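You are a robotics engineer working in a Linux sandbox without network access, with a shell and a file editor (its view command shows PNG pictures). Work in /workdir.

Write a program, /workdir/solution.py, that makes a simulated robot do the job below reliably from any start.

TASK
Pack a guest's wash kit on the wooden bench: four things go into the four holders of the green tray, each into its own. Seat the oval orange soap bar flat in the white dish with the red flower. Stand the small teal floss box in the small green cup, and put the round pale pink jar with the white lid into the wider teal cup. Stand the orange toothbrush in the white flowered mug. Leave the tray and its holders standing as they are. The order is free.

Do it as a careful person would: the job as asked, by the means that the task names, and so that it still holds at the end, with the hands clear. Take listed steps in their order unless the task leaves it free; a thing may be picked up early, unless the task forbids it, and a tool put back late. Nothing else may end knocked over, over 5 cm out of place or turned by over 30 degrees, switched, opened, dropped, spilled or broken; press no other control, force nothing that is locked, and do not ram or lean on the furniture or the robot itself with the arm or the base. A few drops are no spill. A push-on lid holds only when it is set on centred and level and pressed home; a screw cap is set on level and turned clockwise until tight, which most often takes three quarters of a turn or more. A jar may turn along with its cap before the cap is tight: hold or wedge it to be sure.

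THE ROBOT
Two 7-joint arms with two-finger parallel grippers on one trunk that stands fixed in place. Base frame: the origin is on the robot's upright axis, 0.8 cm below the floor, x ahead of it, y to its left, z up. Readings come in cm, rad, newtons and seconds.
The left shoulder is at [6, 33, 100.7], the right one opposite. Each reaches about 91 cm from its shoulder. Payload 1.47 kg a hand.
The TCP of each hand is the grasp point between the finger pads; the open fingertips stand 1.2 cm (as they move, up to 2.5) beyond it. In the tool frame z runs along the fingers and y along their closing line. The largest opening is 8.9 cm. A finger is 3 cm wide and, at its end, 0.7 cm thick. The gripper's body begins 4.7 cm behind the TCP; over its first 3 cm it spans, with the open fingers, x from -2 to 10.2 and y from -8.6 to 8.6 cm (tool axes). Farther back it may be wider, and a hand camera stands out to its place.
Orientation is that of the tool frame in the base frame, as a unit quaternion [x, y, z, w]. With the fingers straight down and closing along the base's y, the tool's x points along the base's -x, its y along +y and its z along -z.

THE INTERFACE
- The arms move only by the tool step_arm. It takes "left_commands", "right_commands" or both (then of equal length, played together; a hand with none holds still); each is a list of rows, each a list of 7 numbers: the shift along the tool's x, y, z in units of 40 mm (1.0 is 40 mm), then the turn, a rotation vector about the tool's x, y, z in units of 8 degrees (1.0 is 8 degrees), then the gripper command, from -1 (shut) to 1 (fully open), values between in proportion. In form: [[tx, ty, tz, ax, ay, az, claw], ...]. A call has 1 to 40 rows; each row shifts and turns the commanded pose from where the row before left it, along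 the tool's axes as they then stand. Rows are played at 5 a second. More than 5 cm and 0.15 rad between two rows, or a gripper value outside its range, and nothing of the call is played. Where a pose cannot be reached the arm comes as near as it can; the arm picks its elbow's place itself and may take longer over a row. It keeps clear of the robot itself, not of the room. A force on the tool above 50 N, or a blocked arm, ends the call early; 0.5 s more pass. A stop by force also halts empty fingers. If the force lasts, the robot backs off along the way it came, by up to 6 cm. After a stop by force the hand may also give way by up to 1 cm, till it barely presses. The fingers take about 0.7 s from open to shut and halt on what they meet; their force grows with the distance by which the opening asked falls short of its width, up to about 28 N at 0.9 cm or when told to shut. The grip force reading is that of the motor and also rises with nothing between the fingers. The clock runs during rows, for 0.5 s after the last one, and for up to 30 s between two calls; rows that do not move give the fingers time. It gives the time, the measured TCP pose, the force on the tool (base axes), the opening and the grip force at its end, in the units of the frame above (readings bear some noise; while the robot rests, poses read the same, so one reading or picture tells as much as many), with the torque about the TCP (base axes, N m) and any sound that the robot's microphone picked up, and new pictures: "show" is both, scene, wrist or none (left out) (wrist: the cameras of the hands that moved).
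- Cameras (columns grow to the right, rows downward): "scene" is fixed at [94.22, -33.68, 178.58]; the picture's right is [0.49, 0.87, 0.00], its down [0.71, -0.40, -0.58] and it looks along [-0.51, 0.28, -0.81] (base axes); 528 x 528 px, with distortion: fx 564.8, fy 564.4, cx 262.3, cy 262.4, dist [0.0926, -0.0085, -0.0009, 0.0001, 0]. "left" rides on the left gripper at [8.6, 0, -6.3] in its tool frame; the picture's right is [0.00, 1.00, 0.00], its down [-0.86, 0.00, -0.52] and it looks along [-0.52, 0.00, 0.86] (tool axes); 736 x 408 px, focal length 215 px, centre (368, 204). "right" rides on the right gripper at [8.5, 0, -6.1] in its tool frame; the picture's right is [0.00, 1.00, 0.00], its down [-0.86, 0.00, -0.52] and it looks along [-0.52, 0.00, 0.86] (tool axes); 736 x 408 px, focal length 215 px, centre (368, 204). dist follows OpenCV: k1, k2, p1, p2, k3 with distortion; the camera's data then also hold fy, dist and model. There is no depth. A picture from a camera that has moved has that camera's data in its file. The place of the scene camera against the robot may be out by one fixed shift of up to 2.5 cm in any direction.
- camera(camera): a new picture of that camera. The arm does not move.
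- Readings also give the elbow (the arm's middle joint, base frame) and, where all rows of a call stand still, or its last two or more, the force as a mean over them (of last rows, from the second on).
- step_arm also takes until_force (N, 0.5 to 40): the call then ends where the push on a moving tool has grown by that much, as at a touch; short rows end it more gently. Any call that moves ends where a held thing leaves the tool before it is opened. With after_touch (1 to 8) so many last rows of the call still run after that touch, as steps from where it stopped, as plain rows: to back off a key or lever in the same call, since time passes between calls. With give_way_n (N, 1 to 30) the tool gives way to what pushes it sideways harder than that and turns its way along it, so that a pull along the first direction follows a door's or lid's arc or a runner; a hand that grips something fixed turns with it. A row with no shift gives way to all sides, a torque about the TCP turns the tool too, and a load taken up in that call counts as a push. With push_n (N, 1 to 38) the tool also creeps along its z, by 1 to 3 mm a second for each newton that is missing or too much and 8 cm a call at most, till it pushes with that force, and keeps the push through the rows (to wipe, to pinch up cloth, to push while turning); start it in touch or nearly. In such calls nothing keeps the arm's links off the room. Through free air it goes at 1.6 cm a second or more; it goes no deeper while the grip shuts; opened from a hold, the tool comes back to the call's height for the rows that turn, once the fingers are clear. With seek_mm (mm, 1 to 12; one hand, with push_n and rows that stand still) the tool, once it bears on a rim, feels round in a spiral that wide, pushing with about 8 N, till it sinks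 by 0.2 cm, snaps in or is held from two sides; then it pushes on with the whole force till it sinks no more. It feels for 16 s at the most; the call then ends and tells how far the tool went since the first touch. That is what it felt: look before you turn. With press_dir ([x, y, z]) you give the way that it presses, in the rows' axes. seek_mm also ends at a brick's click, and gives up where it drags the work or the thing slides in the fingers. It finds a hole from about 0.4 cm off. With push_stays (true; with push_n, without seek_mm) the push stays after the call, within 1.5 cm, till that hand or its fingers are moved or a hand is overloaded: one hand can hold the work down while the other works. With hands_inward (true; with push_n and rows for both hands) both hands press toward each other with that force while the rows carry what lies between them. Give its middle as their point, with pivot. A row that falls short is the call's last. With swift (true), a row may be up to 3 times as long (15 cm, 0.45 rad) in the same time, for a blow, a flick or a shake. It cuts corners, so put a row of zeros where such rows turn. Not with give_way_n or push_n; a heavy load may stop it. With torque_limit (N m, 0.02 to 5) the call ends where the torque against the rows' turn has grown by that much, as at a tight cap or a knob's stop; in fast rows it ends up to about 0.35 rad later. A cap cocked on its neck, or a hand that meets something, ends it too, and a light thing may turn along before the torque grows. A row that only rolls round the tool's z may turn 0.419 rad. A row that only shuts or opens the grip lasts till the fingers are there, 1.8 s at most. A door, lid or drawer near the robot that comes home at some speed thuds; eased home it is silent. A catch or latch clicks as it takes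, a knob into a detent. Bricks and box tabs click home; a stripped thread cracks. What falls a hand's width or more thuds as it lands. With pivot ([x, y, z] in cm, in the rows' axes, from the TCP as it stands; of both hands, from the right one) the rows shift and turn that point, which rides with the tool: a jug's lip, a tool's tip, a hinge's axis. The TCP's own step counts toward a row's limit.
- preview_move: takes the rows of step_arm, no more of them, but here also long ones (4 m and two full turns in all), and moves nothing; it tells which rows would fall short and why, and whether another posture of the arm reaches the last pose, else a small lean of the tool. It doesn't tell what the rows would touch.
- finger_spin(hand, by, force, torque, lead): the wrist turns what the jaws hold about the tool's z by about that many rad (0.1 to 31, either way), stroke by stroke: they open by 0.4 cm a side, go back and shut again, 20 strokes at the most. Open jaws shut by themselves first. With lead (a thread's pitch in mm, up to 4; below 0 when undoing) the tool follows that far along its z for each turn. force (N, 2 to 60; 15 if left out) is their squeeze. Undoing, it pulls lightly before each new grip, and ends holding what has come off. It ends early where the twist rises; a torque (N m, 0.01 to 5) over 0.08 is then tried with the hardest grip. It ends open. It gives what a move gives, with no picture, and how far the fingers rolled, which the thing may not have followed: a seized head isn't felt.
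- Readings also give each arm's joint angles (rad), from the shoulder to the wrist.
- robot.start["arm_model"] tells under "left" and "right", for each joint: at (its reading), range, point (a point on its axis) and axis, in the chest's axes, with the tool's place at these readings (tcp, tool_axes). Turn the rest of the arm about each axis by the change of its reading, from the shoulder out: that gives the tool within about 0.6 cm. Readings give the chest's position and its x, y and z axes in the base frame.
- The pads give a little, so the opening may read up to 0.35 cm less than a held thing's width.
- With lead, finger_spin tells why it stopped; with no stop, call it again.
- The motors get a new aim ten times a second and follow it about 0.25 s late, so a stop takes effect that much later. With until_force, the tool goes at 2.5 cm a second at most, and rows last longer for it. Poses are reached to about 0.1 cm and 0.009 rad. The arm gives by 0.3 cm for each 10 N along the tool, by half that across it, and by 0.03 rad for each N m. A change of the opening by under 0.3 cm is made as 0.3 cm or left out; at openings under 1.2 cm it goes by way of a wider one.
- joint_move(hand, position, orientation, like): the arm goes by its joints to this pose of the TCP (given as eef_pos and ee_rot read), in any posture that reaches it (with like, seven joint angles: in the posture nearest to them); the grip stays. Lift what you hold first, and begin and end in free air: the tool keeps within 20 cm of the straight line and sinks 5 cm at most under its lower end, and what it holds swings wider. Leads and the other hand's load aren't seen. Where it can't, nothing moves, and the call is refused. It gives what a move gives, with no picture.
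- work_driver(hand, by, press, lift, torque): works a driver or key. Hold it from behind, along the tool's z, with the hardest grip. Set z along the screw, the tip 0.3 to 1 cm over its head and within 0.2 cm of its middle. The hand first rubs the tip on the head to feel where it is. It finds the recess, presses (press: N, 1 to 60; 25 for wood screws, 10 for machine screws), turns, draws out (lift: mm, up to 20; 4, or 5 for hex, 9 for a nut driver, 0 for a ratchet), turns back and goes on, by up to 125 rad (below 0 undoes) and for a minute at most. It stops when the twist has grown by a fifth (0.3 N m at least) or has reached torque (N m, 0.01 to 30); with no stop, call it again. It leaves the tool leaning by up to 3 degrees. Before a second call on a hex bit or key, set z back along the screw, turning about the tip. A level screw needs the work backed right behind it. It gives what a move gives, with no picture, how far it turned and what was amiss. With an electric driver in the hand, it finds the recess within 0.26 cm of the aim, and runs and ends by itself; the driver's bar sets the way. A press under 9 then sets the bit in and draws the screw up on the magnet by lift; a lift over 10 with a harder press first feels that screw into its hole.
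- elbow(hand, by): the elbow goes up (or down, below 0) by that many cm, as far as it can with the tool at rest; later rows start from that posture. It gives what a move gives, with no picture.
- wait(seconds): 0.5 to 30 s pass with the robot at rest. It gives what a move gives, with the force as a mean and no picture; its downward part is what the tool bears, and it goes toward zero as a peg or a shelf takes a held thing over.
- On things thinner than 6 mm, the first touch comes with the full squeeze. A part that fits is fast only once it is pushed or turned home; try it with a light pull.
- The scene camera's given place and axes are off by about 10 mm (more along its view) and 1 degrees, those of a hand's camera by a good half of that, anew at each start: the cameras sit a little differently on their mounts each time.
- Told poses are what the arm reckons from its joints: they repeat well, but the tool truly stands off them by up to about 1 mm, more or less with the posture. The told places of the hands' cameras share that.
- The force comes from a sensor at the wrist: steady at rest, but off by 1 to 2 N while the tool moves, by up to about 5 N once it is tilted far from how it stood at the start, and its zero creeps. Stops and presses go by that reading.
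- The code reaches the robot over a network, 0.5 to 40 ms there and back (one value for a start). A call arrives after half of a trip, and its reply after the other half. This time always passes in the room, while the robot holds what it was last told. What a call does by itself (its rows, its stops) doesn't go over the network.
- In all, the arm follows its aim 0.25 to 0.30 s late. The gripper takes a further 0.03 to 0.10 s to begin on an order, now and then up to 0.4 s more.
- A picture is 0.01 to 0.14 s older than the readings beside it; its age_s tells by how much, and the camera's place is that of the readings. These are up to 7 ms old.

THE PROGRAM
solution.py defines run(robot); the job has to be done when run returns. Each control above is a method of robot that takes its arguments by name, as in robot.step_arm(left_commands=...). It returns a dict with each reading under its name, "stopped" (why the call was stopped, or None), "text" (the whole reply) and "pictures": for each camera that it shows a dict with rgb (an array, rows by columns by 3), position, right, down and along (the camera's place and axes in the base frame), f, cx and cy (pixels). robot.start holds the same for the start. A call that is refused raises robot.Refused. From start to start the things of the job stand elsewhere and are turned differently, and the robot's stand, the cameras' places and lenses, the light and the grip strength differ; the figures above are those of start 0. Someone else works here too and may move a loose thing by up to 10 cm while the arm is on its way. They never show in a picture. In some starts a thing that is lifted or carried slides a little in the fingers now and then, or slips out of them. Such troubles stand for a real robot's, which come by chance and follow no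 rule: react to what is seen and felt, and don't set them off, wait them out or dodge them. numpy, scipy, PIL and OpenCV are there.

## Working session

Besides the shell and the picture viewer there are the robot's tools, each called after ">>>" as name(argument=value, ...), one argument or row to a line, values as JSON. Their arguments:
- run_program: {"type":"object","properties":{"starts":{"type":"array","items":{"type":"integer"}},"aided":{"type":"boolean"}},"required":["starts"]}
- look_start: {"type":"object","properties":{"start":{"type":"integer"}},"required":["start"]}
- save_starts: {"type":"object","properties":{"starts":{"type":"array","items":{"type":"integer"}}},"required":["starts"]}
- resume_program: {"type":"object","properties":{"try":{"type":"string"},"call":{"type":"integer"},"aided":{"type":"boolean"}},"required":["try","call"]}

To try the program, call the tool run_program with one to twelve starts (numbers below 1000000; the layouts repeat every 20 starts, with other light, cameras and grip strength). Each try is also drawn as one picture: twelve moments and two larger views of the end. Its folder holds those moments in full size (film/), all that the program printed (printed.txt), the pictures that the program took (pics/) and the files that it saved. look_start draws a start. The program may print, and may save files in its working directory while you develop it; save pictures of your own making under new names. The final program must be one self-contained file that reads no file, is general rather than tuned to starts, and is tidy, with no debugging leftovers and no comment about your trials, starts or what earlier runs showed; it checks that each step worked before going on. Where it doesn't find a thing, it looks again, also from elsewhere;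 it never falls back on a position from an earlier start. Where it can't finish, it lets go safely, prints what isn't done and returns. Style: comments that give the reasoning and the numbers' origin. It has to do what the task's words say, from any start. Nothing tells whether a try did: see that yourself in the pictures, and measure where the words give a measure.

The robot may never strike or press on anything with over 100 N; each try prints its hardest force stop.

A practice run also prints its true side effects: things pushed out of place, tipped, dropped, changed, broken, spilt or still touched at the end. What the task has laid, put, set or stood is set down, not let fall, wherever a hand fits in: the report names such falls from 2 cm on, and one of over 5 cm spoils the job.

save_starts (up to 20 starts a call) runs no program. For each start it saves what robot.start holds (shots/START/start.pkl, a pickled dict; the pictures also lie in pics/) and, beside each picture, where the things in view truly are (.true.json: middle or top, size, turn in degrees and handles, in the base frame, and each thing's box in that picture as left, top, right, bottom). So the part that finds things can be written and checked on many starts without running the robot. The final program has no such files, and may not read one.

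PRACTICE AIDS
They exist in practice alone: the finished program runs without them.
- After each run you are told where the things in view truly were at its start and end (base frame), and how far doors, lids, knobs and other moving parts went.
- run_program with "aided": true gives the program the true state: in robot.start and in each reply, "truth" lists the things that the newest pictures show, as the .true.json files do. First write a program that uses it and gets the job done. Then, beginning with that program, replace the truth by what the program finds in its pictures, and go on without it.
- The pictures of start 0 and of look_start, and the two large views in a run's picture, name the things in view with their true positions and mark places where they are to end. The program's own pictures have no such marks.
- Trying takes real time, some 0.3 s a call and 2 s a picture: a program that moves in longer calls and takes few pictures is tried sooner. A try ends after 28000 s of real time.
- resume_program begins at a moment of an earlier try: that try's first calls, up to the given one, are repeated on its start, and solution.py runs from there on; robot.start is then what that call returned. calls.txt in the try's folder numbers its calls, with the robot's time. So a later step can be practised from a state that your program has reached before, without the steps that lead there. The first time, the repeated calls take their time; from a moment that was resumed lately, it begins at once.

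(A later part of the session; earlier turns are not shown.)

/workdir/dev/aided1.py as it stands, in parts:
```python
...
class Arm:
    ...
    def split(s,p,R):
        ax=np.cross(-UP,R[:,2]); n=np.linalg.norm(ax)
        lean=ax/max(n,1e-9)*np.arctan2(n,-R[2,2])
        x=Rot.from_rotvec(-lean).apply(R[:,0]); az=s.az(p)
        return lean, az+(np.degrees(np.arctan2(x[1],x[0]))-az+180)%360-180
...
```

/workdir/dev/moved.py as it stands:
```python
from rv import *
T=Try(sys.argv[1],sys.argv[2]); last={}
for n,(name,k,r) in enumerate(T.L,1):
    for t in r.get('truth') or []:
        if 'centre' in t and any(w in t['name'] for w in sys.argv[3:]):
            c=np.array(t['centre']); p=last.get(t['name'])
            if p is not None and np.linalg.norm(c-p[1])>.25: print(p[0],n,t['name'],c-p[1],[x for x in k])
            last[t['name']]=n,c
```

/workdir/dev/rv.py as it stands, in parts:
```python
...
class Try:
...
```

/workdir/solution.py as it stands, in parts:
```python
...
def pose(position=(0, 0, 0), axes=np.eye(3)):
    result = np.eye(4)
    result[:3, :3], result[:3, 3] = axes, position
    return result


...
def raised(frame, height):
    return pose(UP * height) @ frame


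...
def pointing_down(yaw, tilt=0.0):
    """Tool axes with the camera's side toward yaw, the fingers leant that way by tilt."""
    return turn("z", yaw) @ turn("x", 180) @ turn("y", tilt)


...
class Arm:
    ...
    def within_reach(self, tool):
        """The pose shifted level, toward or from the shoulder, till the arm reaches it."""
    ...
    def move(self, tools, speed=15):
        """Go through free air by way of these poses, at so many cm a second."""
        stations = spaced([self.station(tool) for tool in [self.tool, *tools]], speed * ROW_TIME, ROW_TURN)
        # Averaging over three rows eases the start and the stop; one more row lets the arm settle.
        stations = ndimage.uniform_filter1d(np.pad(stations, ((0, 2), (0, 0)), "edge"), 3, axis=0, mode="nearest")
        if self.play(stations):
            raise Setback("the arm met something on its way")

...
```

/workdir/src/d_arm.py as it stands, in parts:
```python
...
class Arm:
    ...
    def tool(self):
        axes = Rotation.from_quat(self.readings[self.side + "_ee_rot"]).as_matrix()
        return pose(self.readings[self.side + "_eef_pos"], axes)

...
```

```bash
cd /workdir && cat dev/build.py dev/ed.py dev/trace.py dev/drop.py dev/sm.py dev/t2.py dev/t3.py dev/rv.py
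```

```text
import sys,glob
parts=sorted(glob.glob('/workdir/src/?_*.py'))
s=''.join(open(p).read() for p in parts)
for a in sys.argv[1:]: s+=open(f'/workdir/dev/{a}.py').read() if a.isidentifier() else a+'\n'
open('/workdir/solution.py','w').write(s); print(len(s.splitlines()),'lines')
def edit(p,*pairs):
    p='/workdir/src/'+p; s=open(p).read()
    for q in pairs:
        if len(q)==3:
            i=s.index(q[0]); j=s.index(q[1],i) if q[1] else len(s); s=s[:i]+q[2]+s[j:]
        else:
            assert s.count(q[0])==1,(s.count(q[0]),q[0]); s=s.replace(*q)
    open(p,'w').write(s)


# ================= dev tracing =================
import sys, pickle, time, traceback
_NAMES={SOAP:'honey soap bar',FLOSS:'dental floss box',JAR:'lip balm jar',BRUSH:'toothbrush',GREEN_CUP:'dosing cup',TEAL_CUP:'mixing cup',MUG:'flowered tooth mug',DISH:'flowered soap dish',TRAY:'peg tray'}
_LOG=[]; _T={}; _EV=[]; _S={'t':0}
def _say(*a): print(f"[{len(_LOG)} {_S['t']:.0f}s]",*a,file=_S['f'],flush=True)
def _note(r):
    for t in r.get('truth') or []:
        if isinstance(t,dict) and 'centre' in t and 'size' in t:
            if t['name']=='toothbrush' and abs(max(t['size'])-18.9)>0.35 and t['centre'][1]>20: continue
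            if t['name']=='toothbrush' and (t['centre'][1]>25 or t['centre'][0]>88): continue
            _T[t['name']]=t
class _Robot:
    def __init__(s,r): s.r=r; s.start=r.start; s.Refused=r.Refused; _note(r.start)
    def __getattr__(s,n):
        def f(**k):
            try: r=getattr(s.r,n)(**k)
            except s.Refused as e: _LOG.append((n,k,{})); _say('REFUSED',n,e); raise
            q=dict(r); q['pictures']={c:{a:b for a,b in p.items() if a!='rgb'} for c,p in r['pictures'].items()}
            _LOG.append((n,k,q)); _note(r); _S['t']=r.get('time_s',_S['t'])
            if r['stopped'] and 'as much as was asked' not in r['stopped']: _say('stop:',r['stopped'][:90])
            if n=='preview_move' and 'every row' not in r['text']: _say('preview:',r['text'][:170])
            return r
        return f
def _err(k,X):
    t=_T.get(_NAMES[k])
    if X is None: return 'None'
    return f"{X[:3,3]}"+(f" err {X[:3,3]-t['centre']} dyaw {(heading(X[:3,0])-t['yaw']+90)%180-90:.0f} tilt {t['tilt']}" if t else '')
def _wrap(cls,name,post):
    f=getattr(cls,name)
    def g(*a,**k):
        r=f(*a,**k); post(r,*a); return r
    setattr(cls,name,g)
def _state(P): return dict(sites={h.name:p for h,p in P.sites.items()},places={h.name:p for h,p in P.places.items()},mounts={a.side:(a.mount.copy(),a.cast.copy()) for a in P.arms},loads={a.side:a.load and (a.load[0].name,a.load[1]) for a in P.arms})
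_wrap(Packer,'__init__',lambda r,P,*a:_S.update(P=P))
_wrap(Arm,'view',lambda r,a,*x:_EV.append((len(_LOG),a.side,_state(_S['P']))))
def _holders(r,P,*a):
    o=' '.join(f"{h.name.split()[-1]} {(p[:2,3]-_T[_NAMES[h]]['centre'][:2] if _T else p[:2,3]).round(1)}" for h,p in P.sites.items())
    if o!=_S.get('h'): _S['h']=o; _say('holders',o)
_wrap(Packer,'measure_holders',_holders)
_wrap(Packer,'search',lambda r,P,sh,*a:_say('search',sh.name,f'{r[0]:.2f}',_err(sh,r[1])))
_fs=find_seated
def find_seated(sh,*a):
    r=_fs(sh,*a); _say('seated',sh.name,f'{r[0]:.2f}',_err(sh,r[1])); return r
_co=fits_better
def fits_better(sh,f,b,V):
    w={}; r=_co(sh,f,b,V); k=BRUSH if sh is STEM else sh
    if sh is not TRAY_SHAPE: _say('load belief' if len(V)>1 else 'stays',f'{agreement(sh,b,V,w):.2f}',_err(k,b),'fit',f'{agreement(sh,f,V,w):.2f}',_err(k,f),f'turned {angle_between(b[:3,0],f[:3,0]):.0f} {angle_between(b[:3,2],f[:3,2]):.0f}','TAKEN' if r else '')
    return r
_conf=Packer.confirm
def _confirm(P,arm,sh,place,*lee):
    global agreement
    ag=agreement
    def spy(s,X,*a):
        r=ag(s,X,*a); _say('confirm',sh.name,f'{r:.2f} shift {distance(X,place):.2f}',_err(sh,X)); return r
    agreement=spy
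    try: return _conf(P,arm,sh,place,*lee)
    finally: agreement=ag
Packer.confirm=_confirm
_pick=Packer.pick_up
def _pick_up(P,m,shape,place,grip,pick):
    t=pick.way[1]; _say('plan',shape.name,f'{m.side} {pick.cost:.1f} w{grip.width:.1f} ({m.station(t)[5]-heading(t[:3,3]-m.shoulder):.0f},{np.degrees(np.arcsin(t[2,0])):.0f},{m.stretch(t):.0f})')
    _pick(P,m,shape,place,grip,pick); _say('picked',m.opening,m.readings[m.side+'_finger_force'])
Packer.pick_up=_pick_up
def _lowered(r,P,m,e):
    t=e.way[1]; _say('lowered',r,e.holder.name,t[:2,3],f'({m.station(t)[5]-heading(t[:3,3]-m.shoulder):.0f},{np.degrees(np.arcsin(t[2,0])):.0f},{m.stretch(t):.0f}) short {_S["felt"][2,3]-t[2,3]:.2f}')
_wrap(Packer,'lower',_lowered)
_wrap(Arm,'feel',lambda r,a,*x:_S.update(felt=a.tool))
def _inhand(r,a,*x):
    t=a.load and _T.get(_NAMES[a.load[0]])
    if t:
        d=apply(inverse(a.tool),t['centre'])-a.load[1][:3,3]; X=a.tool@a.load[1]
        tilt=90-angle_between(X[:3,0],UP) if a.load[0] is BRUSH else angle_between(X[:3,2],UP)
        if np.linalg.norm(d)>0.55 or (abs(abs(tilt)-t['tilt'])>4 and not (a.load[0] is BRUSH and t['tilt']>85)): _say('SLID',a.load[0].name,d,'tilt',t['tilt'],f'vs {tilt:.0f} w',a.opening)
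_wrap(Arm,'play',_inhand)
_run=run
def run(robot):
    np.set_printoptions(precision=2,suppress=True)
    _S['f']=open('out.txt','w'); so=sys.stdout; sys.stdout=_S['f']
    try: _run(_Robot(robot))
    except Exception: traceback.print_exc(file=_S['f']); print('CRASH',file=so)
    finally:
        sys.stdout=so; _say('end'); _S['f'].close()
        pickle.dump(({k:v for k,v in robot.start.items() if k!='pictures'},_LOG,_EV),open('log.pkl','wb'))


# ================= dev: practice drops, to rehearse the recovery =================
_play=Arm.play; _DR={}
def _drop_play(a,stations,**o):
    if not _DR:
        g=np.random.default_rng(int(abs(a.robot.start['pictures']['scene']['position'][0])*1000))
        for sh,(p,lo,hi) in _WHEN.items(): _DR[sh]=int(g.integers(lo,hi)) if g.random()<p else 10**6
    if a.load and not o:
        sh=a.load[0]; n=_DR[sh]
        if n<len(stations):
            _DR[sh]=10**6; c=a.commands(stations[:n+2]); rows=list(c.values())[0]
            for r in rows[-2:]: r[6]=min(1.,2*(a.opening+1.0)/FULL_OPENING-1)
            a.robot.step_arm(**c); a.readings=a.robot.step_arm(**{a.side+'_commands':[[0]*6+[-1.]]*6})
            t=_T[_NAMES[sh]]; _say('DROP',sh.name,apply(inverse(_S['P'].sites[TRAY]),a.tool[:3,3]),'->',apply(inverse(_S['P'].sites[TRAY]),t['centre']),'tilt',t['tilt'])
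            a.slipped=True; raise Setback('it slipped from the fingers')
        _DR[sh]-=len(stations)
    return _play(a,stations,**o)
Arm.play=_drop_play
# summary of runs: true outcome from the log, and events
from rv import *
def verdict(T):
    n=len(T.L); o=[]
    if not T.truth(n,TRAY): return '?'
    z0=T.truth(30,TRAY)['centre'][2]-3
    for sh,h in HOLDER_OF.items():
        t,c=T.truth(n,sh),T.truth(n,h); d=np.array(t['centre'])-c['centre']; z=t['centre'][2]-z0; tilt=t['tilt']
        ok={JAR:abs(z-2.8)<.5 and tilt<12,SOAP:abs(z-2.5)<.4 and min(tilt,180-tilt)<10,FLOSS:abs(z-3.35)<.4 and tilt<15,BRUSH:abs(z-10)<.7}[sh] and np.hypot(*d[:2])<2.3 and c['tilt']<3
        if not ok: o.append(f'{sh.name} d {d[:2].round(1)} z {z:.1f} tilt {tilt}')
    return '; '.join(o) or 'OK'
if __name__=='__main__':
    for d in sorted(glob.glob(f'/workdir/runs/{int(sys.argv[1]):03d}_start*')):
        st=d.split('start')[-1]; T=Try(sys.argv[1],st); print('==',st,verdict(T),len(T.L),'calls'); last=None; k=0
        for l in open(d+'/out.txt'):
            if any(w in l for w in ('SLID','The ','TAKEN','stop:','REFUSED','Error','preview:','DROP','lowered False','lowered True bench')) or ('Not ' in l and '[]' not in l):
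                key=l.split(']',1)[-1][:12] if l[0]=='[' else l
                if key!=last and k<int(sys.argv[2] if len(sys.argv)>2 else 10): print('  ',l.rstrip()[:200 if 'TAKEN' in l else 120]); k+=1
                last=key
from rv import *
class R: start={}
def packer(T,n):
    P=Packer(R); P.sites=T.sites(n); P.places=T.places(n); return P
if __name__=='__main__':
  T=Try(13,125); ims=[]
  for sh,w,cnt in ((JAR,'search jar',16),(BRUSH,'search tooth',10)):
    for n,l in T.marks(w)[2:cnt]:
        m=T.before(n,2); V=[T.view(k) for k in m]; P=packer(T,m[-1]); mid=np.mean([v.frame[:3,3] for v in V],0); t=T.truth(n,sh)
        t0=time.time(); s,X=P.search(sh,V,mid,(24,30))
        print(n,sh.name,'off',(mid-t['centre'])[:2].round(),'old',l.split('[')[1].split()[-1],f'new {s:.2f}',X[:3,3]-t['centre'],X[2,:3],f'{time.time()-t0:.1f}s')
        if sh is BRUSH and len(ims)<8: ims+=[label(crop(v,sh,X,300,1.4),n) for v in V]
  montage(ims,4,'/workdir/view/a.png')
from rv import *
T=Try(16,131)
print([j['range'] for j in T.start['arm_model']['right']['joints']] if 'joints' in T.start['arm_model']['right'] else T.start['arm_model']['right'])
for n in (30,200,331,334,341,342,350,353,357,362,378,387,399,422,434,454,487):
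    r=T.reading(n); print(n,np.array(r['right_joint angles']),r['right_elbow'],r['right_eef_pos'])
print(T.L[362][2]['text'])
# how far from the commanded end do free moves finish?
for d in sorted(glob.glob('/workdir/runs/01[2356]*/log.pkl')):
    run,st=d.split('/')[-2].split('_start'); T=Try(run,st); o=[]
    for n,(name,k,r) in enumerate(T.L,1):
        if name!='step_arm' or r.get('stopped') or not r: continue
        side=[x for x in k if x.endswith('_commands')][0][:-9]; X=tool(T.reading(n-1),side)
        for row in k[side+'_commands']: X=X@twist([*np.array(row[:3])*4,*np.radians(np.array(row[3:6])*8)])
        if distance(X,tool(r,side))>.5: o.append(f'{n}:{distance(X,tool(r,side)):.1f}')
    if o: print(T.tag,o)
from ev import *
import json
BY={k.name:k for k in NAMES}
class Try:
    def __init__(s,run,st):
        s.dir=f'/workdir/runs/{int(run):03d}_start{st}'; s.start,s.L,s.EV=pickle.load(open(s.dir+'/log.pkl','rb')); s.ev={n:(side,S) for n,side,S in s.EV}; s.tag=f'{run}/{st}'
        s.files=dict(zip([i+1 for i,l in enumerate(s.L) if l[2].get('pictures')],[f for f in sorted(glob.glob(s.dir+'/pics/*.png'),key=lambda f:int(f.split('/')[-1].split('_')[0])) if '/000_' not in f]))
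        s.mounts=s.EV[-1][2]['mounts']
    def reading(s,n):
        for _,_,r in s.L[:n][::-1]:
            if 'time_s' in r: return r
        return s.start
    def view(s,n):
        side,p=list(s.L[n-1][2]['pictures'].items())[0]; p=dict(p); p['rgb']=cv2.imread(s.files[n])[...,::-1]; r=s.reading(n)
        return View(p,*s.mounts[side],tool(r,side),r[side+'_gripper_width'])
    def sites(s,n): return {BY[k]:v for k,v in s.ev[n][1]['sites'].items()}
    def places(s,n): return {BY[k]:v for k,v in s.ev[n][1]['places'].items()}
    def load(s,n):
        side,S=s.ev[n]; l=S['loads'][side]; return l and (BY[l[0]],l[1])
    def truth(s,n,k):
        for _,_,r in s.L[:n][::-1]:
            for t in r.get('truth') or []:
                if t['name']==NAMES[k] and 'centre' in t and not (k is BRUSH and (t['centre'][1]>25 or t['centre'][0]>88)): return t
    def marks(s,word):
        return [(int(l[1:].split()[0]),l) for l in open(s.dir+'/out.txt') if l.startswith('[') and word in l]
    def before(s,n,k=1): return [m for m in s.ev if m<=n][-k:]
def label(im,t): cv2.putText(im,str(t),(3,14),0,.45,(0,255,255),1,cv2.LINE_AA); return im
```

```bash
cd /workdir/dev && cat > t3.py <<'E'
from rv import *
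np.set_printoptions(precision=1,suppress=True,linewidth=200)
for d in sorted(glob.glob('/workdir/runs/01[2356]*/log.pkl')):
    run,st=d.split('/')[-2].split('_start'); T=Try(run,st); o=[]
    for side in ('left','right'):
        J=np.array([r[side+'_joint angles'] for _,_,r in T.L if 'time_s' in r])
        o.append(f"{side[0]} j1 {J[:,0].min():.1f}..{J[:,0].max():.1f} j3 {np.abs(J[:,2]).max():.1f} j5 {np.abs(J[:,4]).max():.1f} j6 {J[:,5].min():.1f}")
    print(T.tag,' | '.join(o))
E
python t3.py
```

```text
012/100 l j1 -0.1..0.7 j3 0.4 j5 0.6 j6 0.3 | r j1 -1.5..0.6 j3 1.7 j5 2.0 j6 -0.3
012/107 l j1 0.1..1.1 j3 0.9 j5 0.4 j6 0.3 | r j1 -0.1..0.8 j3 0.7 j5 1.5 j6 -0.1
012/108 l j1 -0.0..0.9 j3 0.6 j5 0.5 j6 0.2 | r j1 -2.6..0.4 j3 3.1 j5 1.6 j6 -0.2
012/111 l j1 0.1..1.1 j3 0.9 j5 0.4 j6 0.2 | r j1 -0.2..1.7 j3 1.6 j5 2.4 j6 -0.8
012/112 l j1 -0.0..1.3 j3 1.0 j5 0.5 j6 0.3 | r j1 -0.2..2.4 j3 2.7 j5 2.3 j6 -0.6
012/113 l j1 0.1..1.3 j3 0.9 j5 0.4 j6 0.4 | r j1 -0.2..1.2 j3 0.6 j5 1.8 j6 0.0
012/114 l j1 0.1..1.1 j3 0.8 j5 0.3 j6 0.5 | r j1 -1.2..0.8 j3 1.8 j5 1.8 j6 -0.3
012/116 l j1 0.0..1.1 j3 0.7 j5 0.3 j6 0.2 | r j1 -0.3..0.4 j3 0.6 j5 0.9 j6 0.2
012/117 l j1 0.0..0.9 j3 0.6 j5 0.4 j6 0.2 | r j1 -0.5..0.6 j3 0.8 j5 1.9 j6 -0.0
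012/118 l j1 0.0..1.0 j3 0.7 j5 0.3 j6 0.3 | r j1 -0.1..0.5 j3 0.4 j5 1.0 j6 0.3
013/120 l j1 0.1..1.1 j3 0.6 j5 0.3 j6 0.2 | r j1 -1.4..1.6 j3 1.7 j5 1.1 j6 -0.3
013/123 l j1 0.2..1.4 j3 1.1 j5 0.6 j6 0.0 | r j1 -2.7..0.3 j3 2.5 j5 2.8 j6 0.0
013/125 l j1 0.2..3.1 j3 2.0 j5 1.2 j6 0.0 | r j1 -0.4..1.2 j3 1.0 j5 1.3 j6 0.0
013/129 l j1 -0.0..1.2 j3 0.8 j5 0.3 j6 0.3 | r j1 -0.2..0.8 j3 0.5 j5 1.6 j6 -0.3
013/132 l j1 -0.2..0.8 j3 0.8 j5 0.6 j6 0.3 | r j1 -0.4..1.4 j3 1.0 j5 2.6 j6 -0.8
013/138 l j1 0.1..1.1 j3 0.7 j5 0.3 j6 0.3 | r j1 -0.2..0.4 j3 0.5 j5 0.9 j6 0.3
015/124 l j1 -0.3..2.0 j3 2.3 j5 0.8 j6 -0.7 | r j1 -1.4..0.4 j3 1.7 j5 2.8 j6 -1.7
015/126 l j1 0.0..0.9 j3 0.7 j5 1.4 j6 0.2 | r j1 -0.6..0.6 j3 0.6 j5 1.9 j6 0.2
015/127 l j1 0.0..1.2 j3 0.9 j5 1.0 j6 0.2 | r j1 -1.5..0.5 j3 1.6 j5 1.7 j6 -0.3
015/128 l j1 -0.5..0.9 j3 0.6 j5 1.9 j6 0.3 | r j1 -0.4..0.5 j3 0.5 j5 1.9 j6 0.3
016/130 l j1 -0.4..0.7 j3 0.6 j5 0.3 j6 0.8 | r j1 -2.8..0.7 j3 2.8 j5 1.1 j6 0.5
016/131 l j1 -0.0..1.1 j3 0.9 j5 0.6 j6 0.2 | r j1 -1.9..3.1 j3 2.7 j5 2.5 j6 -1.6
016/133 l j1 -0.1..1.4 j3 1.1 j5 0.7 j6 -0.2 | r j1 -1.0..0.3 j3 0.7 j5 1.0 j6 -0.0
016/134 l j1 -0.8..0.6 j3 1.1 j5 0.9 j6 -0.5 | r j1 -0.3..1.8 j3 1.3 j5 2.6 j6 -0.7
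016/135 l j1 -0.1..1.0 j3 0.8 j5 0.7 j6 0.1 | r j1 -0.9..0.7 j3 1.1 j5 2.5 j6 -0.0
016/136 l j1 -0.2..0.7 j3 0.5 j5 0.5 j6 0.4 | r j1 -0.5..0.3 j3 0.8 j5 0.8 j6 0.4
```

```bash
cd /workdir/dev && cat > t3.py <<'E'
from rv import *
np.set_printoptions(precision=1,suppress=True,linewidth=200)
for run,st in ((12,108),(12,112),(13,123),(13,132),(15,124),(16,131)):
    T=Try(run,st); print(T.tag, 'min elbow z',min(r[s+'_elbow'][2] for _,_,r in T.L if 'time_s' in r for s in ('left','right')))
    last=None
    for n,(name,k,r) in enumerate(T.L,1):
        if 'time_s' in r and 'right_commands' in k:
            J=np.array(r['right_joint angles'])
            if (abs(J[2])>1.3 or abs(J[4])>1.5 or J[5]<0) and (last is None or np.abs(J-last).max()>0.8):
                X=tool(r,'right'); print('  ',n,J,X[:3,3].round(),'z',X[:3,2],'elbow',np.array(r['right_elbow']).round()); last=J
E
python t3.py
```

```text
12/108 min elbow z 114.0
   131 [ 0.2 -0.1  0.1  2.2  1.6  0.2 -1.7] [ 61. -17. 103.] z [ 0.7  0.4 -0.5] elbow [  9. -32. 130.]
   137 [-0.1  0.1  0.7  2.3  0.6 -0.2 -0.6] [ 60.  -5. 103.] z [ 0.7  0.4 -0.6] elbow [ 13. -30. 130.]
   141 [-2.5  0.2  3.1  2.5  0.3 -0.1 -0.3] [ 55.  -7. 106.] z [ 0.7  0.4 -0.6] elbow [  6. -33. 130.]
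   142 [-2.1 -0.1  2.8  1.6  0.   1.1 -0. ] [ 50.   5. 113.] z [ 0.3  0.2 -0.9] elbow [ 11. -28. 130.]
   148 [-2.6  1.1  2.5  2.6 -0.1  0.8  0.2] [ 41. -35. 110.] z [ 0.6  0.5 -0.7] elbow [-14. -48. 117.]
   162 [-1.8 -0.1  2.4  1.6  0.1  1.1 -0. ] [ 50.   5. 113.] z [ 0.3  0.2 -0.9] elbow [ 11. -27. 129.]
   168 [-2.5  1.2  2.4  2.6 -0.3  0.9  0.4] [ 41. -35. 110.] z [ 0.6  0.5 -0.7] elbow [-12. -52. 114.]
12/112 min elbow z 119.01
   212 [ 0.9  0.3 -0.5  2.  -2.3  0.6  2.6] [ 68.  -9. 102.] z [ 1.   0.  -0.2] elbow [ 16. -25. 128.]
   241 [ 1.1  0.4 -0.8  2.2 -0.  -0.6  0.3] [ 68.  -9. 103.] z [ 0.9  0.2 -0.3] elbow [ 17. -21. 126.]
   252 [ 2.4  0.8 -2.7  2.5  1.1  1.2 -0.5] [ 46. -28. 110.] z [ 0.6  0.5 -0.7] elbow [ -6. -20. 125.]
13/123 min elbow z 113.41
   143 [-0.6  0.   0.6  2.4  1.8  0.7 -2.3] [ 58. -25.  92.] z [ 0.6  0.6 -0.5] elbow [ 12. -34. 130.]
   158 [-2.  -0.5  2.   1.7  0.4  1.2 -1. ] [ 59. -23.  96.] z [ 0.  0. -1.] elbow [ 17. -22. 126.]
   177 [-1.2  0.3  1.9  2.  -0.4  0.9  0.3] [ 49.  -3. 104.] z [ 0.3  0.2 -0.9] elbow [ 13. -38. 129.]
   181 [-2.   0.7  2.1  2.2 -0.7  1.1  0.5] [ 50. -42. 102.] z [ 0.3 -0.1 -1. ] elbow [  3. -50. 125.]
   195 [-1.9 -0.5  2.2  1.8 -0.8  0.9 -1.4] [ 67. -18. 103.] z [ 0.6 -0.6 -0.5] elbow [ 15. -19. 126.]
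   199 [-2.2 -0.4  2.2  1.7  0.4  1.  -0.2] [ 66. -27. 102.] z [ 0.3  0.  -1. ] elbow [ 17. -25. 127.]
   209 [-2.1 -0.9  2.   1.4  0.4  1.   0.9] [ 73. -23.  95.] z [ 0.3 -0.4 -0.9] elbow [ 23. -14. 116.]
   217 [-2.4 -0.3  2.3  2.2  0.6  0.3 -0.6] [ 64. -37.  91.] z [ 0.5 -0.  -0.9] elbow [ 17. -28. 128.]
   232 [-2.7 -0.8  2.4  1.1  0.5  1.4 -0.3] [ 70. -37.  96.] z [-0.  0. -1.] elbow [ 29. -28. 119.]
   241 [-2.3 -0.1  2.5  2.1  2.3  0.5 -2.4] [ 68. -18. 103.] z [ 0.8  0.5 -0.3] elbow [ 14. -29. 129.]
   251 [-1.6 -0.6  1.8  1.3  0.7  1.3 -0.4] [ 56.   5. 113.] z [ 0.3  0.2 -0.9] elbow [ 12. -16. 124.]
13/132 min elbow z 120.0
   135 [-0.3  0.3  0.7  2.5  0.3 -0.7 -0.4] [ 60. -16.  93.] z [ 0.8  0.2 -0.5] elbow [ 20. -34. 127.]
   190 [ 0.6  0.5  0.2  1.5  1.5 -0.6 -1.4] [ 67.   4. 114.] z [ 0.9  0.2 -0.3] elbow [ 20. -21. 125.]
   196 [ 1.4 -0.8 -0.9  2.   2.6 -0.8 -2.4] [ 46. -28. 111.] z [ 0.6  0.5 -0.7] elbow [  6. -52. 123.]
15/124 min elbow z 108.09
   75 [ 0.1  0.1 -0.2  2.2  2.8  0.2 -2.8] [ 63. -38.  94.] z [ 0.9  0.  -0.5] elbow [ 14. -33. 129.]
   100 [-0.4  0.1  0.2  2.2 -2.6  0.2  2.7] [ 62. -40.  94.] z [ 0.8 -0.2 -0.5] elbow [ 13. -35. 130.]
   101 [-1.4  0.8  1.1  1.9 -2.3 -0.4  2.6] [ 62. -40.  94.] z [ 0.8  0.4 -0.5] elbow [ 14. -55. 119.]
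   105 [-0.1  0.7 -0.5  0.9 -2.8 -1.3  3. ] [ 59. -49. 102.] z [ 0.3 -0.1 -1. ] elbow [ 28. -38. 120.]
   112 [ 0.4  1.3 -1.7  1.2 -1.7 -1.7  3.1] [ 61. -40.  92.] z [ 0.2 -0.  -1. ] elbow [ 34. -26. 109.]
   114 [-0.1  1.2 -1.2  0.4 -2.1 -1.7  2.2] [ 61. -45.  92.] z [ 0. -0. -1.] elbow [ 34. -40. 108.]
16/131 min elbow z 111.98
   252 [-1.9 -1.1  1.6  2.5 -0.7 -0.6  1.7] [ 61. -41.  91.] z [ 0.7 -0.4 -0.5] elbow [ 19. -10. 114.]
   306 [ 0.8  0.3 -0.5  2.2 -0.  -0.4  0.2] [ 67. -13. 102.] z [ 0.9  0.2 -0.4] elbow [ 16. -26. 128.]
   310 [ 2.4  0.7 -2.7  2.5  1.1  1.1 -0.6] [ 47. -30. 109.] z [ 0.6  0.5 -0.7] elbow [ -4. -21. 126.]
   324 [ 2.7 -0.6 -2.1  1.4 -0.6  1.1  0.3] [ 68. -13. 101.] z [ 0.2  0.1 -1. ] elbow [ 25. -37. 123.]
   334 [ 2.3 -0.7 -2.2  2.2 -0.7 -0.3 -0.1] [ 66. -16.  94.] z [ 0.7  0.6 -0.5] elbow [ 23. -45. 121.]
   342 [ 2.5 -0.3 -2.4  2.7  0.2 -0.9 -0.3] [ 58. -32.  90.] z [ 0.9  0.  -0.5] elbow [ 19. -38. 127.]
   351 [ 2.5 -1.  -1.8  1.   2.1 -1.5 -2.6] [ 62. -39. 101.] z [ 0.3 -0.  -1. ] elbow [ 29. -43. 117.]
   357 [ 1.7 -0.6 -1.2  2.1  2.4 -1.2 -2.4] [ 42. -32. 101.] z [ 0.3  0.  -1. ] elbow [ 13. -48. 126.]
   359 [ 2.8 -1.1 -1.8  0.6  2.  -1.6 -2.8] [ 64. -38. 101.] z [ 0.3 -0.  -1. ] elbow [ 33. -37. 113.]
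   394 [ 1.7 -0.6 -1.2  2.   2.4 -1.2 -2.4] [ 43. -33. 101.] z [ 0.3 -0.  -1. ] elbow [ 13. -48. 126.]
   396 [ 2.8 -1.1 -1.8  0.5  1.9 -1.6 -2.9] [ 64. -39. 101.] z [ 0.3 -0.  -1. ] elbow [ 33. -36. 113.]
   398 [ 2.6 -0.8 -1.8  1.3  2.2 -1.4 -2.6] [ 59. -27. 101.] z [ 0.3  0.  -1. ] elbow [ 28. -40. 120.]
   429 [ 1.5 -0.6 -0.9  2.2  2.5 -1.3 -2.4] [ 36. -31. 102.] z [ 0.2  0.  -1. ] elbow [  9. -48. 126.]
   431 [ 2.4 -0.8 -1.8  1.3  2.2 -1.4 -2.6] [ 58. -37. 101.] z [ 0.3 -0.  -1. ] elbow [ 25. -44. 121.]
   451 [ 2.6 -0.8 -1.9  2.2  0.3 -1.1 -0.9] [ 67. -13. 101.] z [ 1.   0.3 -0.2] elbow [ 28. -41. 119.]
   462 [ 1.8 -1.3 -0.8  2.1  2.  -1.2 -1.9] [ 47. -30. 109.] z [ 0.6  0.5 -0.7] elbow [ 15. -59. 112.]
```

```bash
cd /workdir && python dev/build.py && cat >> solution.py <<'E'


def run(robot):
    np.set_printoptions(precision=2,suppress=True)
    arm=Arm(robot,'right')
    def show(t): print(t,arm.tool[:3,3],arm.readings['right_joint angles'],arm.readings['time_s'],arm.readings['stopped'])
    arm.readings=robot.wait(seconds=0.5)
    show('start')
    arm.move([arm.within_reach(raised(arm.tool,118-arm.tool[2,3]))]); show('raised')
    for tilt in (0,30):
        home=pose((42,-30,120))@pointing_down(0,tilt)
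        try:
            arm.readings=robot.joint_move(hand='right',position=home[:3,3].tolist(),orientation=Rotation.from_matrix(home[:3,:3]).as_quat().tolist(),like=[0,0,0,1.6,0,1.5,0])
            show('jm'); print(arm.readings['text'][:300])
        except robot.Refused as e: print('refused',e)
E
```

```text
1522 lines
```

>>> resume_program(
  try="016_start131",
  call=398,
)

```text
start 131: the program ran to its end; ended at 639 s after 4 calls; force stops 0; side effects: bench beaker was pushed out of place; picture: runs/018_start131/film.png
truly, at the start (base frame, cm): dental floss box middle [63.4, -31.9, 87.7], turned -144.0 degrees; honey soap bar middle [61.0, 47.5, 86.8], turned 92.0 degrees; flower dish top [56.1, 12.6, 86.3], turned 1.0 degrees; lip balm jar middle [54.3, 30.6, 87.2], turned -89.0 degrees; mixing cup middle [66.1, 13.7, 89.2], turned -89.0 degrees; toothbrush middle [62.2, -24.4, 86.1], turned -15.0 degrees; rose mug top [65.3, 0.2, 86.3], turned -89.0 degrees; lip balm jar lid middle [54.3, 30.6, 88.7], turned -89.0 degrees; flowered soap dish middle [56.1, 12.6, 86.9], turned 1.0 degrees; dosing cup middle [55.3, 0.1, 88.7], turned -89.0 degrees; peg tray middle [60.7, 7.7, 88.3], turned -89.0 degrees; flowered tooth mug middle [65.3, 0.2, 91.0], turned -89.0 degrees
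truly, at the end (base frame, cm): dental floss box middle [55.1, 0.2, 88.6], turned 45.0 degrees; dosing cup top [55.2, 0.1, 86.2], turned -89.0 degrees; honey soap bar middle [57.2, 13.3, 87.8], turned 94.0 degrees; flower dish top [56.5, 13.8, 86.3], turned 27.0 degrees; lip balm jar middle [66.6, 14.5, 88.1], turned -53.0 degrees; mixing cup middle [66.6, 14.5, 89.2], turned -90.0 degrees; toothbrush middle [66.1, -33.2, 85.9], turned 0.0 degrees; rose mug top [65.4, 0.4, 86.3], turned -90.0 degrees; toothbrush middle [54.5, 55.8, 85.9], turned -89.0 degrees; flowered soap dish middle [56.5, 13.8, 86.9], turned 27.0 degrees; comb middle [80.3, 49.9, 85.5], turned -94.0 degrees; open tin of wood wax middle [75.9, 64.4, 86.4], turned -89.0 degrees; lip balm jar lid middle [66.6, 14.5, 89.6], turned -53.0 degrees; left bench top drawer middle [65.7, 62.7, 72.9], slid to 0.0 (shut 0.0, open 34.3)
truly, parts that move: left bench top drawer slides from 0 (shut) to 343 (open) mm: 0 at the start, 0 to 0 on the way, 0 at the end; battery tester switch turns from -7 (shut) to 7 (open) degrees: -7 at the start, -7 to -7 on the way, -7 at the end; left bench second drawer slides from 0 (shut) to 343 (open) mm: 0 at the start, 0 to 0 on the way, 0 at the end; right bench top drawer slides from 0 (shut) to 343 (open) mm: 0 at the start, 0 to 0 on the way, 0 at the end
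start [ 58.57 -26.73 100.95] [2.616, -0.813, -1.81, 1.283, 2.215, -1.375, -2.569] 628.8 None
raised [ 58.4  -26.74 111.35] [3.072, -0.775, -2.375, 0.548, 2.545, -1.665, -2.943] 630.7 None
jm [ 42.01 -30.02 119.95] [0.141, -0.3, -0.045, 1.67, -0.014, 1.766, 0.098] 637.9 None
time_s: 637.9
left_eef_pos: [46.68, 45.57, 109.04]
left_ee_rot: [0.908, 0.091, 0.289, 0.288]
left_contact_force: [-1.8, -0.4, -0.6]
left_wrist_torque: [0.0, -0.22, 0.17]
left_gripper_width: 6.88
left_finger_force: 0.0
left_joint angles: [0.248, -0.59, -0.733, 2.34, 0.466, 0.93, -0.49]
left_elbow: [-
jm [ 42.01 -30.   119.98] [0.131, -0.738, -0.007, 2.19, -0.075, 1.171, 0.136] 639.3 None
time_s: 639.3
left_eef_pos: [46.68, 45.55, 109.04]
left_ee_rot: [0.908, 0.091, 0.289, 0.288]
left_contact_force: [-1.7, -0.3, -0.7]
left_wrist_torque: [-0.01, -0.22, 0.15]
left_gripper_width: 6.88
left_finger_force: 0.1
left_joint angles: [0.25, -0.59, -0.733, 2.34, 0.468, 0.93, -0.49]
left_elbow: [
```

```bash
cd /workdir/dev && ls ../runs | tail -4; python moved.py 16 131 "soap dish" | head -20; python sm.py 16 30 | sed -n '/== 131/,/== 133/p'
```

```text
016_start134
016_start135
016_start136
018_start131
123 124 flowered soap dish [1.1 0.9 0. ] ['right_commands']
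147 148 flowered soap dish [-0.9  0.1  0.5] ['left_commands']
148 149 flowered soap dish [ 0.   0.1 -0.5] ['left_commands']
== 131 OK 487 calls
   [47 95s] DROP jar [ 5.3  11.45 14.49] -> [ 5.   17.56  1.92] tilt 0
   The jar: it slipped from the fingers.
   [101 172s] DROP soap bar [-4.61  5.09 10.57] -> [-5.18  2.68  2.52] tilt 0
   The soap bar: it slipped from the fingers.
   The soap bar: the fingers did not close on it as planned.
   [149 250s] SLID soap bar [ 0.54  0.18 -0.39] tilt 7 vs 0 w 3.96
   [152 255s] load belief 0.65 [66.13 33.96 87.98] err [-0.57  0.16 -0.42] dyaw 5 tilt 7 fit 0.78 [66.64 33.96 88.21] err [-0.06  0.16 -0.19] dyaw 5 tilt 7 turned 2 2 TAKEN
   [154 256s] SLID soap bar [ 0.06  0.14 -0.19] tilt 6 vs 0 w 3.96
   [159 264s] lowered True bench [65.95 33.62] (-1,3,53) short -0.02
   [204 334s] DROP floss box [ -5.62 -20.88   8.45] -> [ -6.85 -19.8    0.92] tilt 90
   The floss box: it slipped from the fingers.
   [233 379s] lowered True bench [ 54.26 -38.4 ] (6,-0,43) short 0.04
   [308 506s] DROP toothbrush [  6.56 -12.52  29.  ] -> [ 18.91 -15.31   0.62] tilt 179
   The toothbrush: it slipped from the fingers.
   [350 574s] lowered True bench [ 58.53 -32.27] (-1,60,28) short 0.35
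   [363 589s] preview: right hand would fall short: row 3, 4, 5, 6, 7, 8, 9, 10, 11, 12, 13, 14, 15, 16, 17 (row 3: joint 1
   [387 615s] lowered True bench [ 64.56 -33.25] (0,15,46) short -0.00
   [400 628s] preview: right hand would fall short: row 2, 3, 4, 5, 6, 7, 8, 9, 10, 11, 12, 13, 14, 15, 16, 17 (row 2: join
   [422 654s] lowered True bench [ 55.52 -30.36] (-3,15,37) short 0.03
   [435 667s] preview: right hand would fall short: row 4, 5, 6, 7, 8, 9, 10, 11, 12, 13, 14, 15, 16, 17, 18, 19, 20, 21, 2
   [454 688s] load belief 0.54 [ 68.05   1.1  107.24] err [ 0.05  0.   -0.26] dyaw 0 tilt 106 fit 0.67 [ 67.78   1.03 107.39] err [-0.22 -0.07 -0.11] dyaw 0 tilt 106 turned 2 2 TAKEN
== 133 jar d [-7.4 47.7] z 1.9 tilt 0; soap bar d [24.8 58.6] z 1.5 tilt 0; floss box d [17.1 -0.2] z 2.4 tilt 0; toothbrush d [-16.3   6.5] z -85.3 tilt 179 75 calls
```

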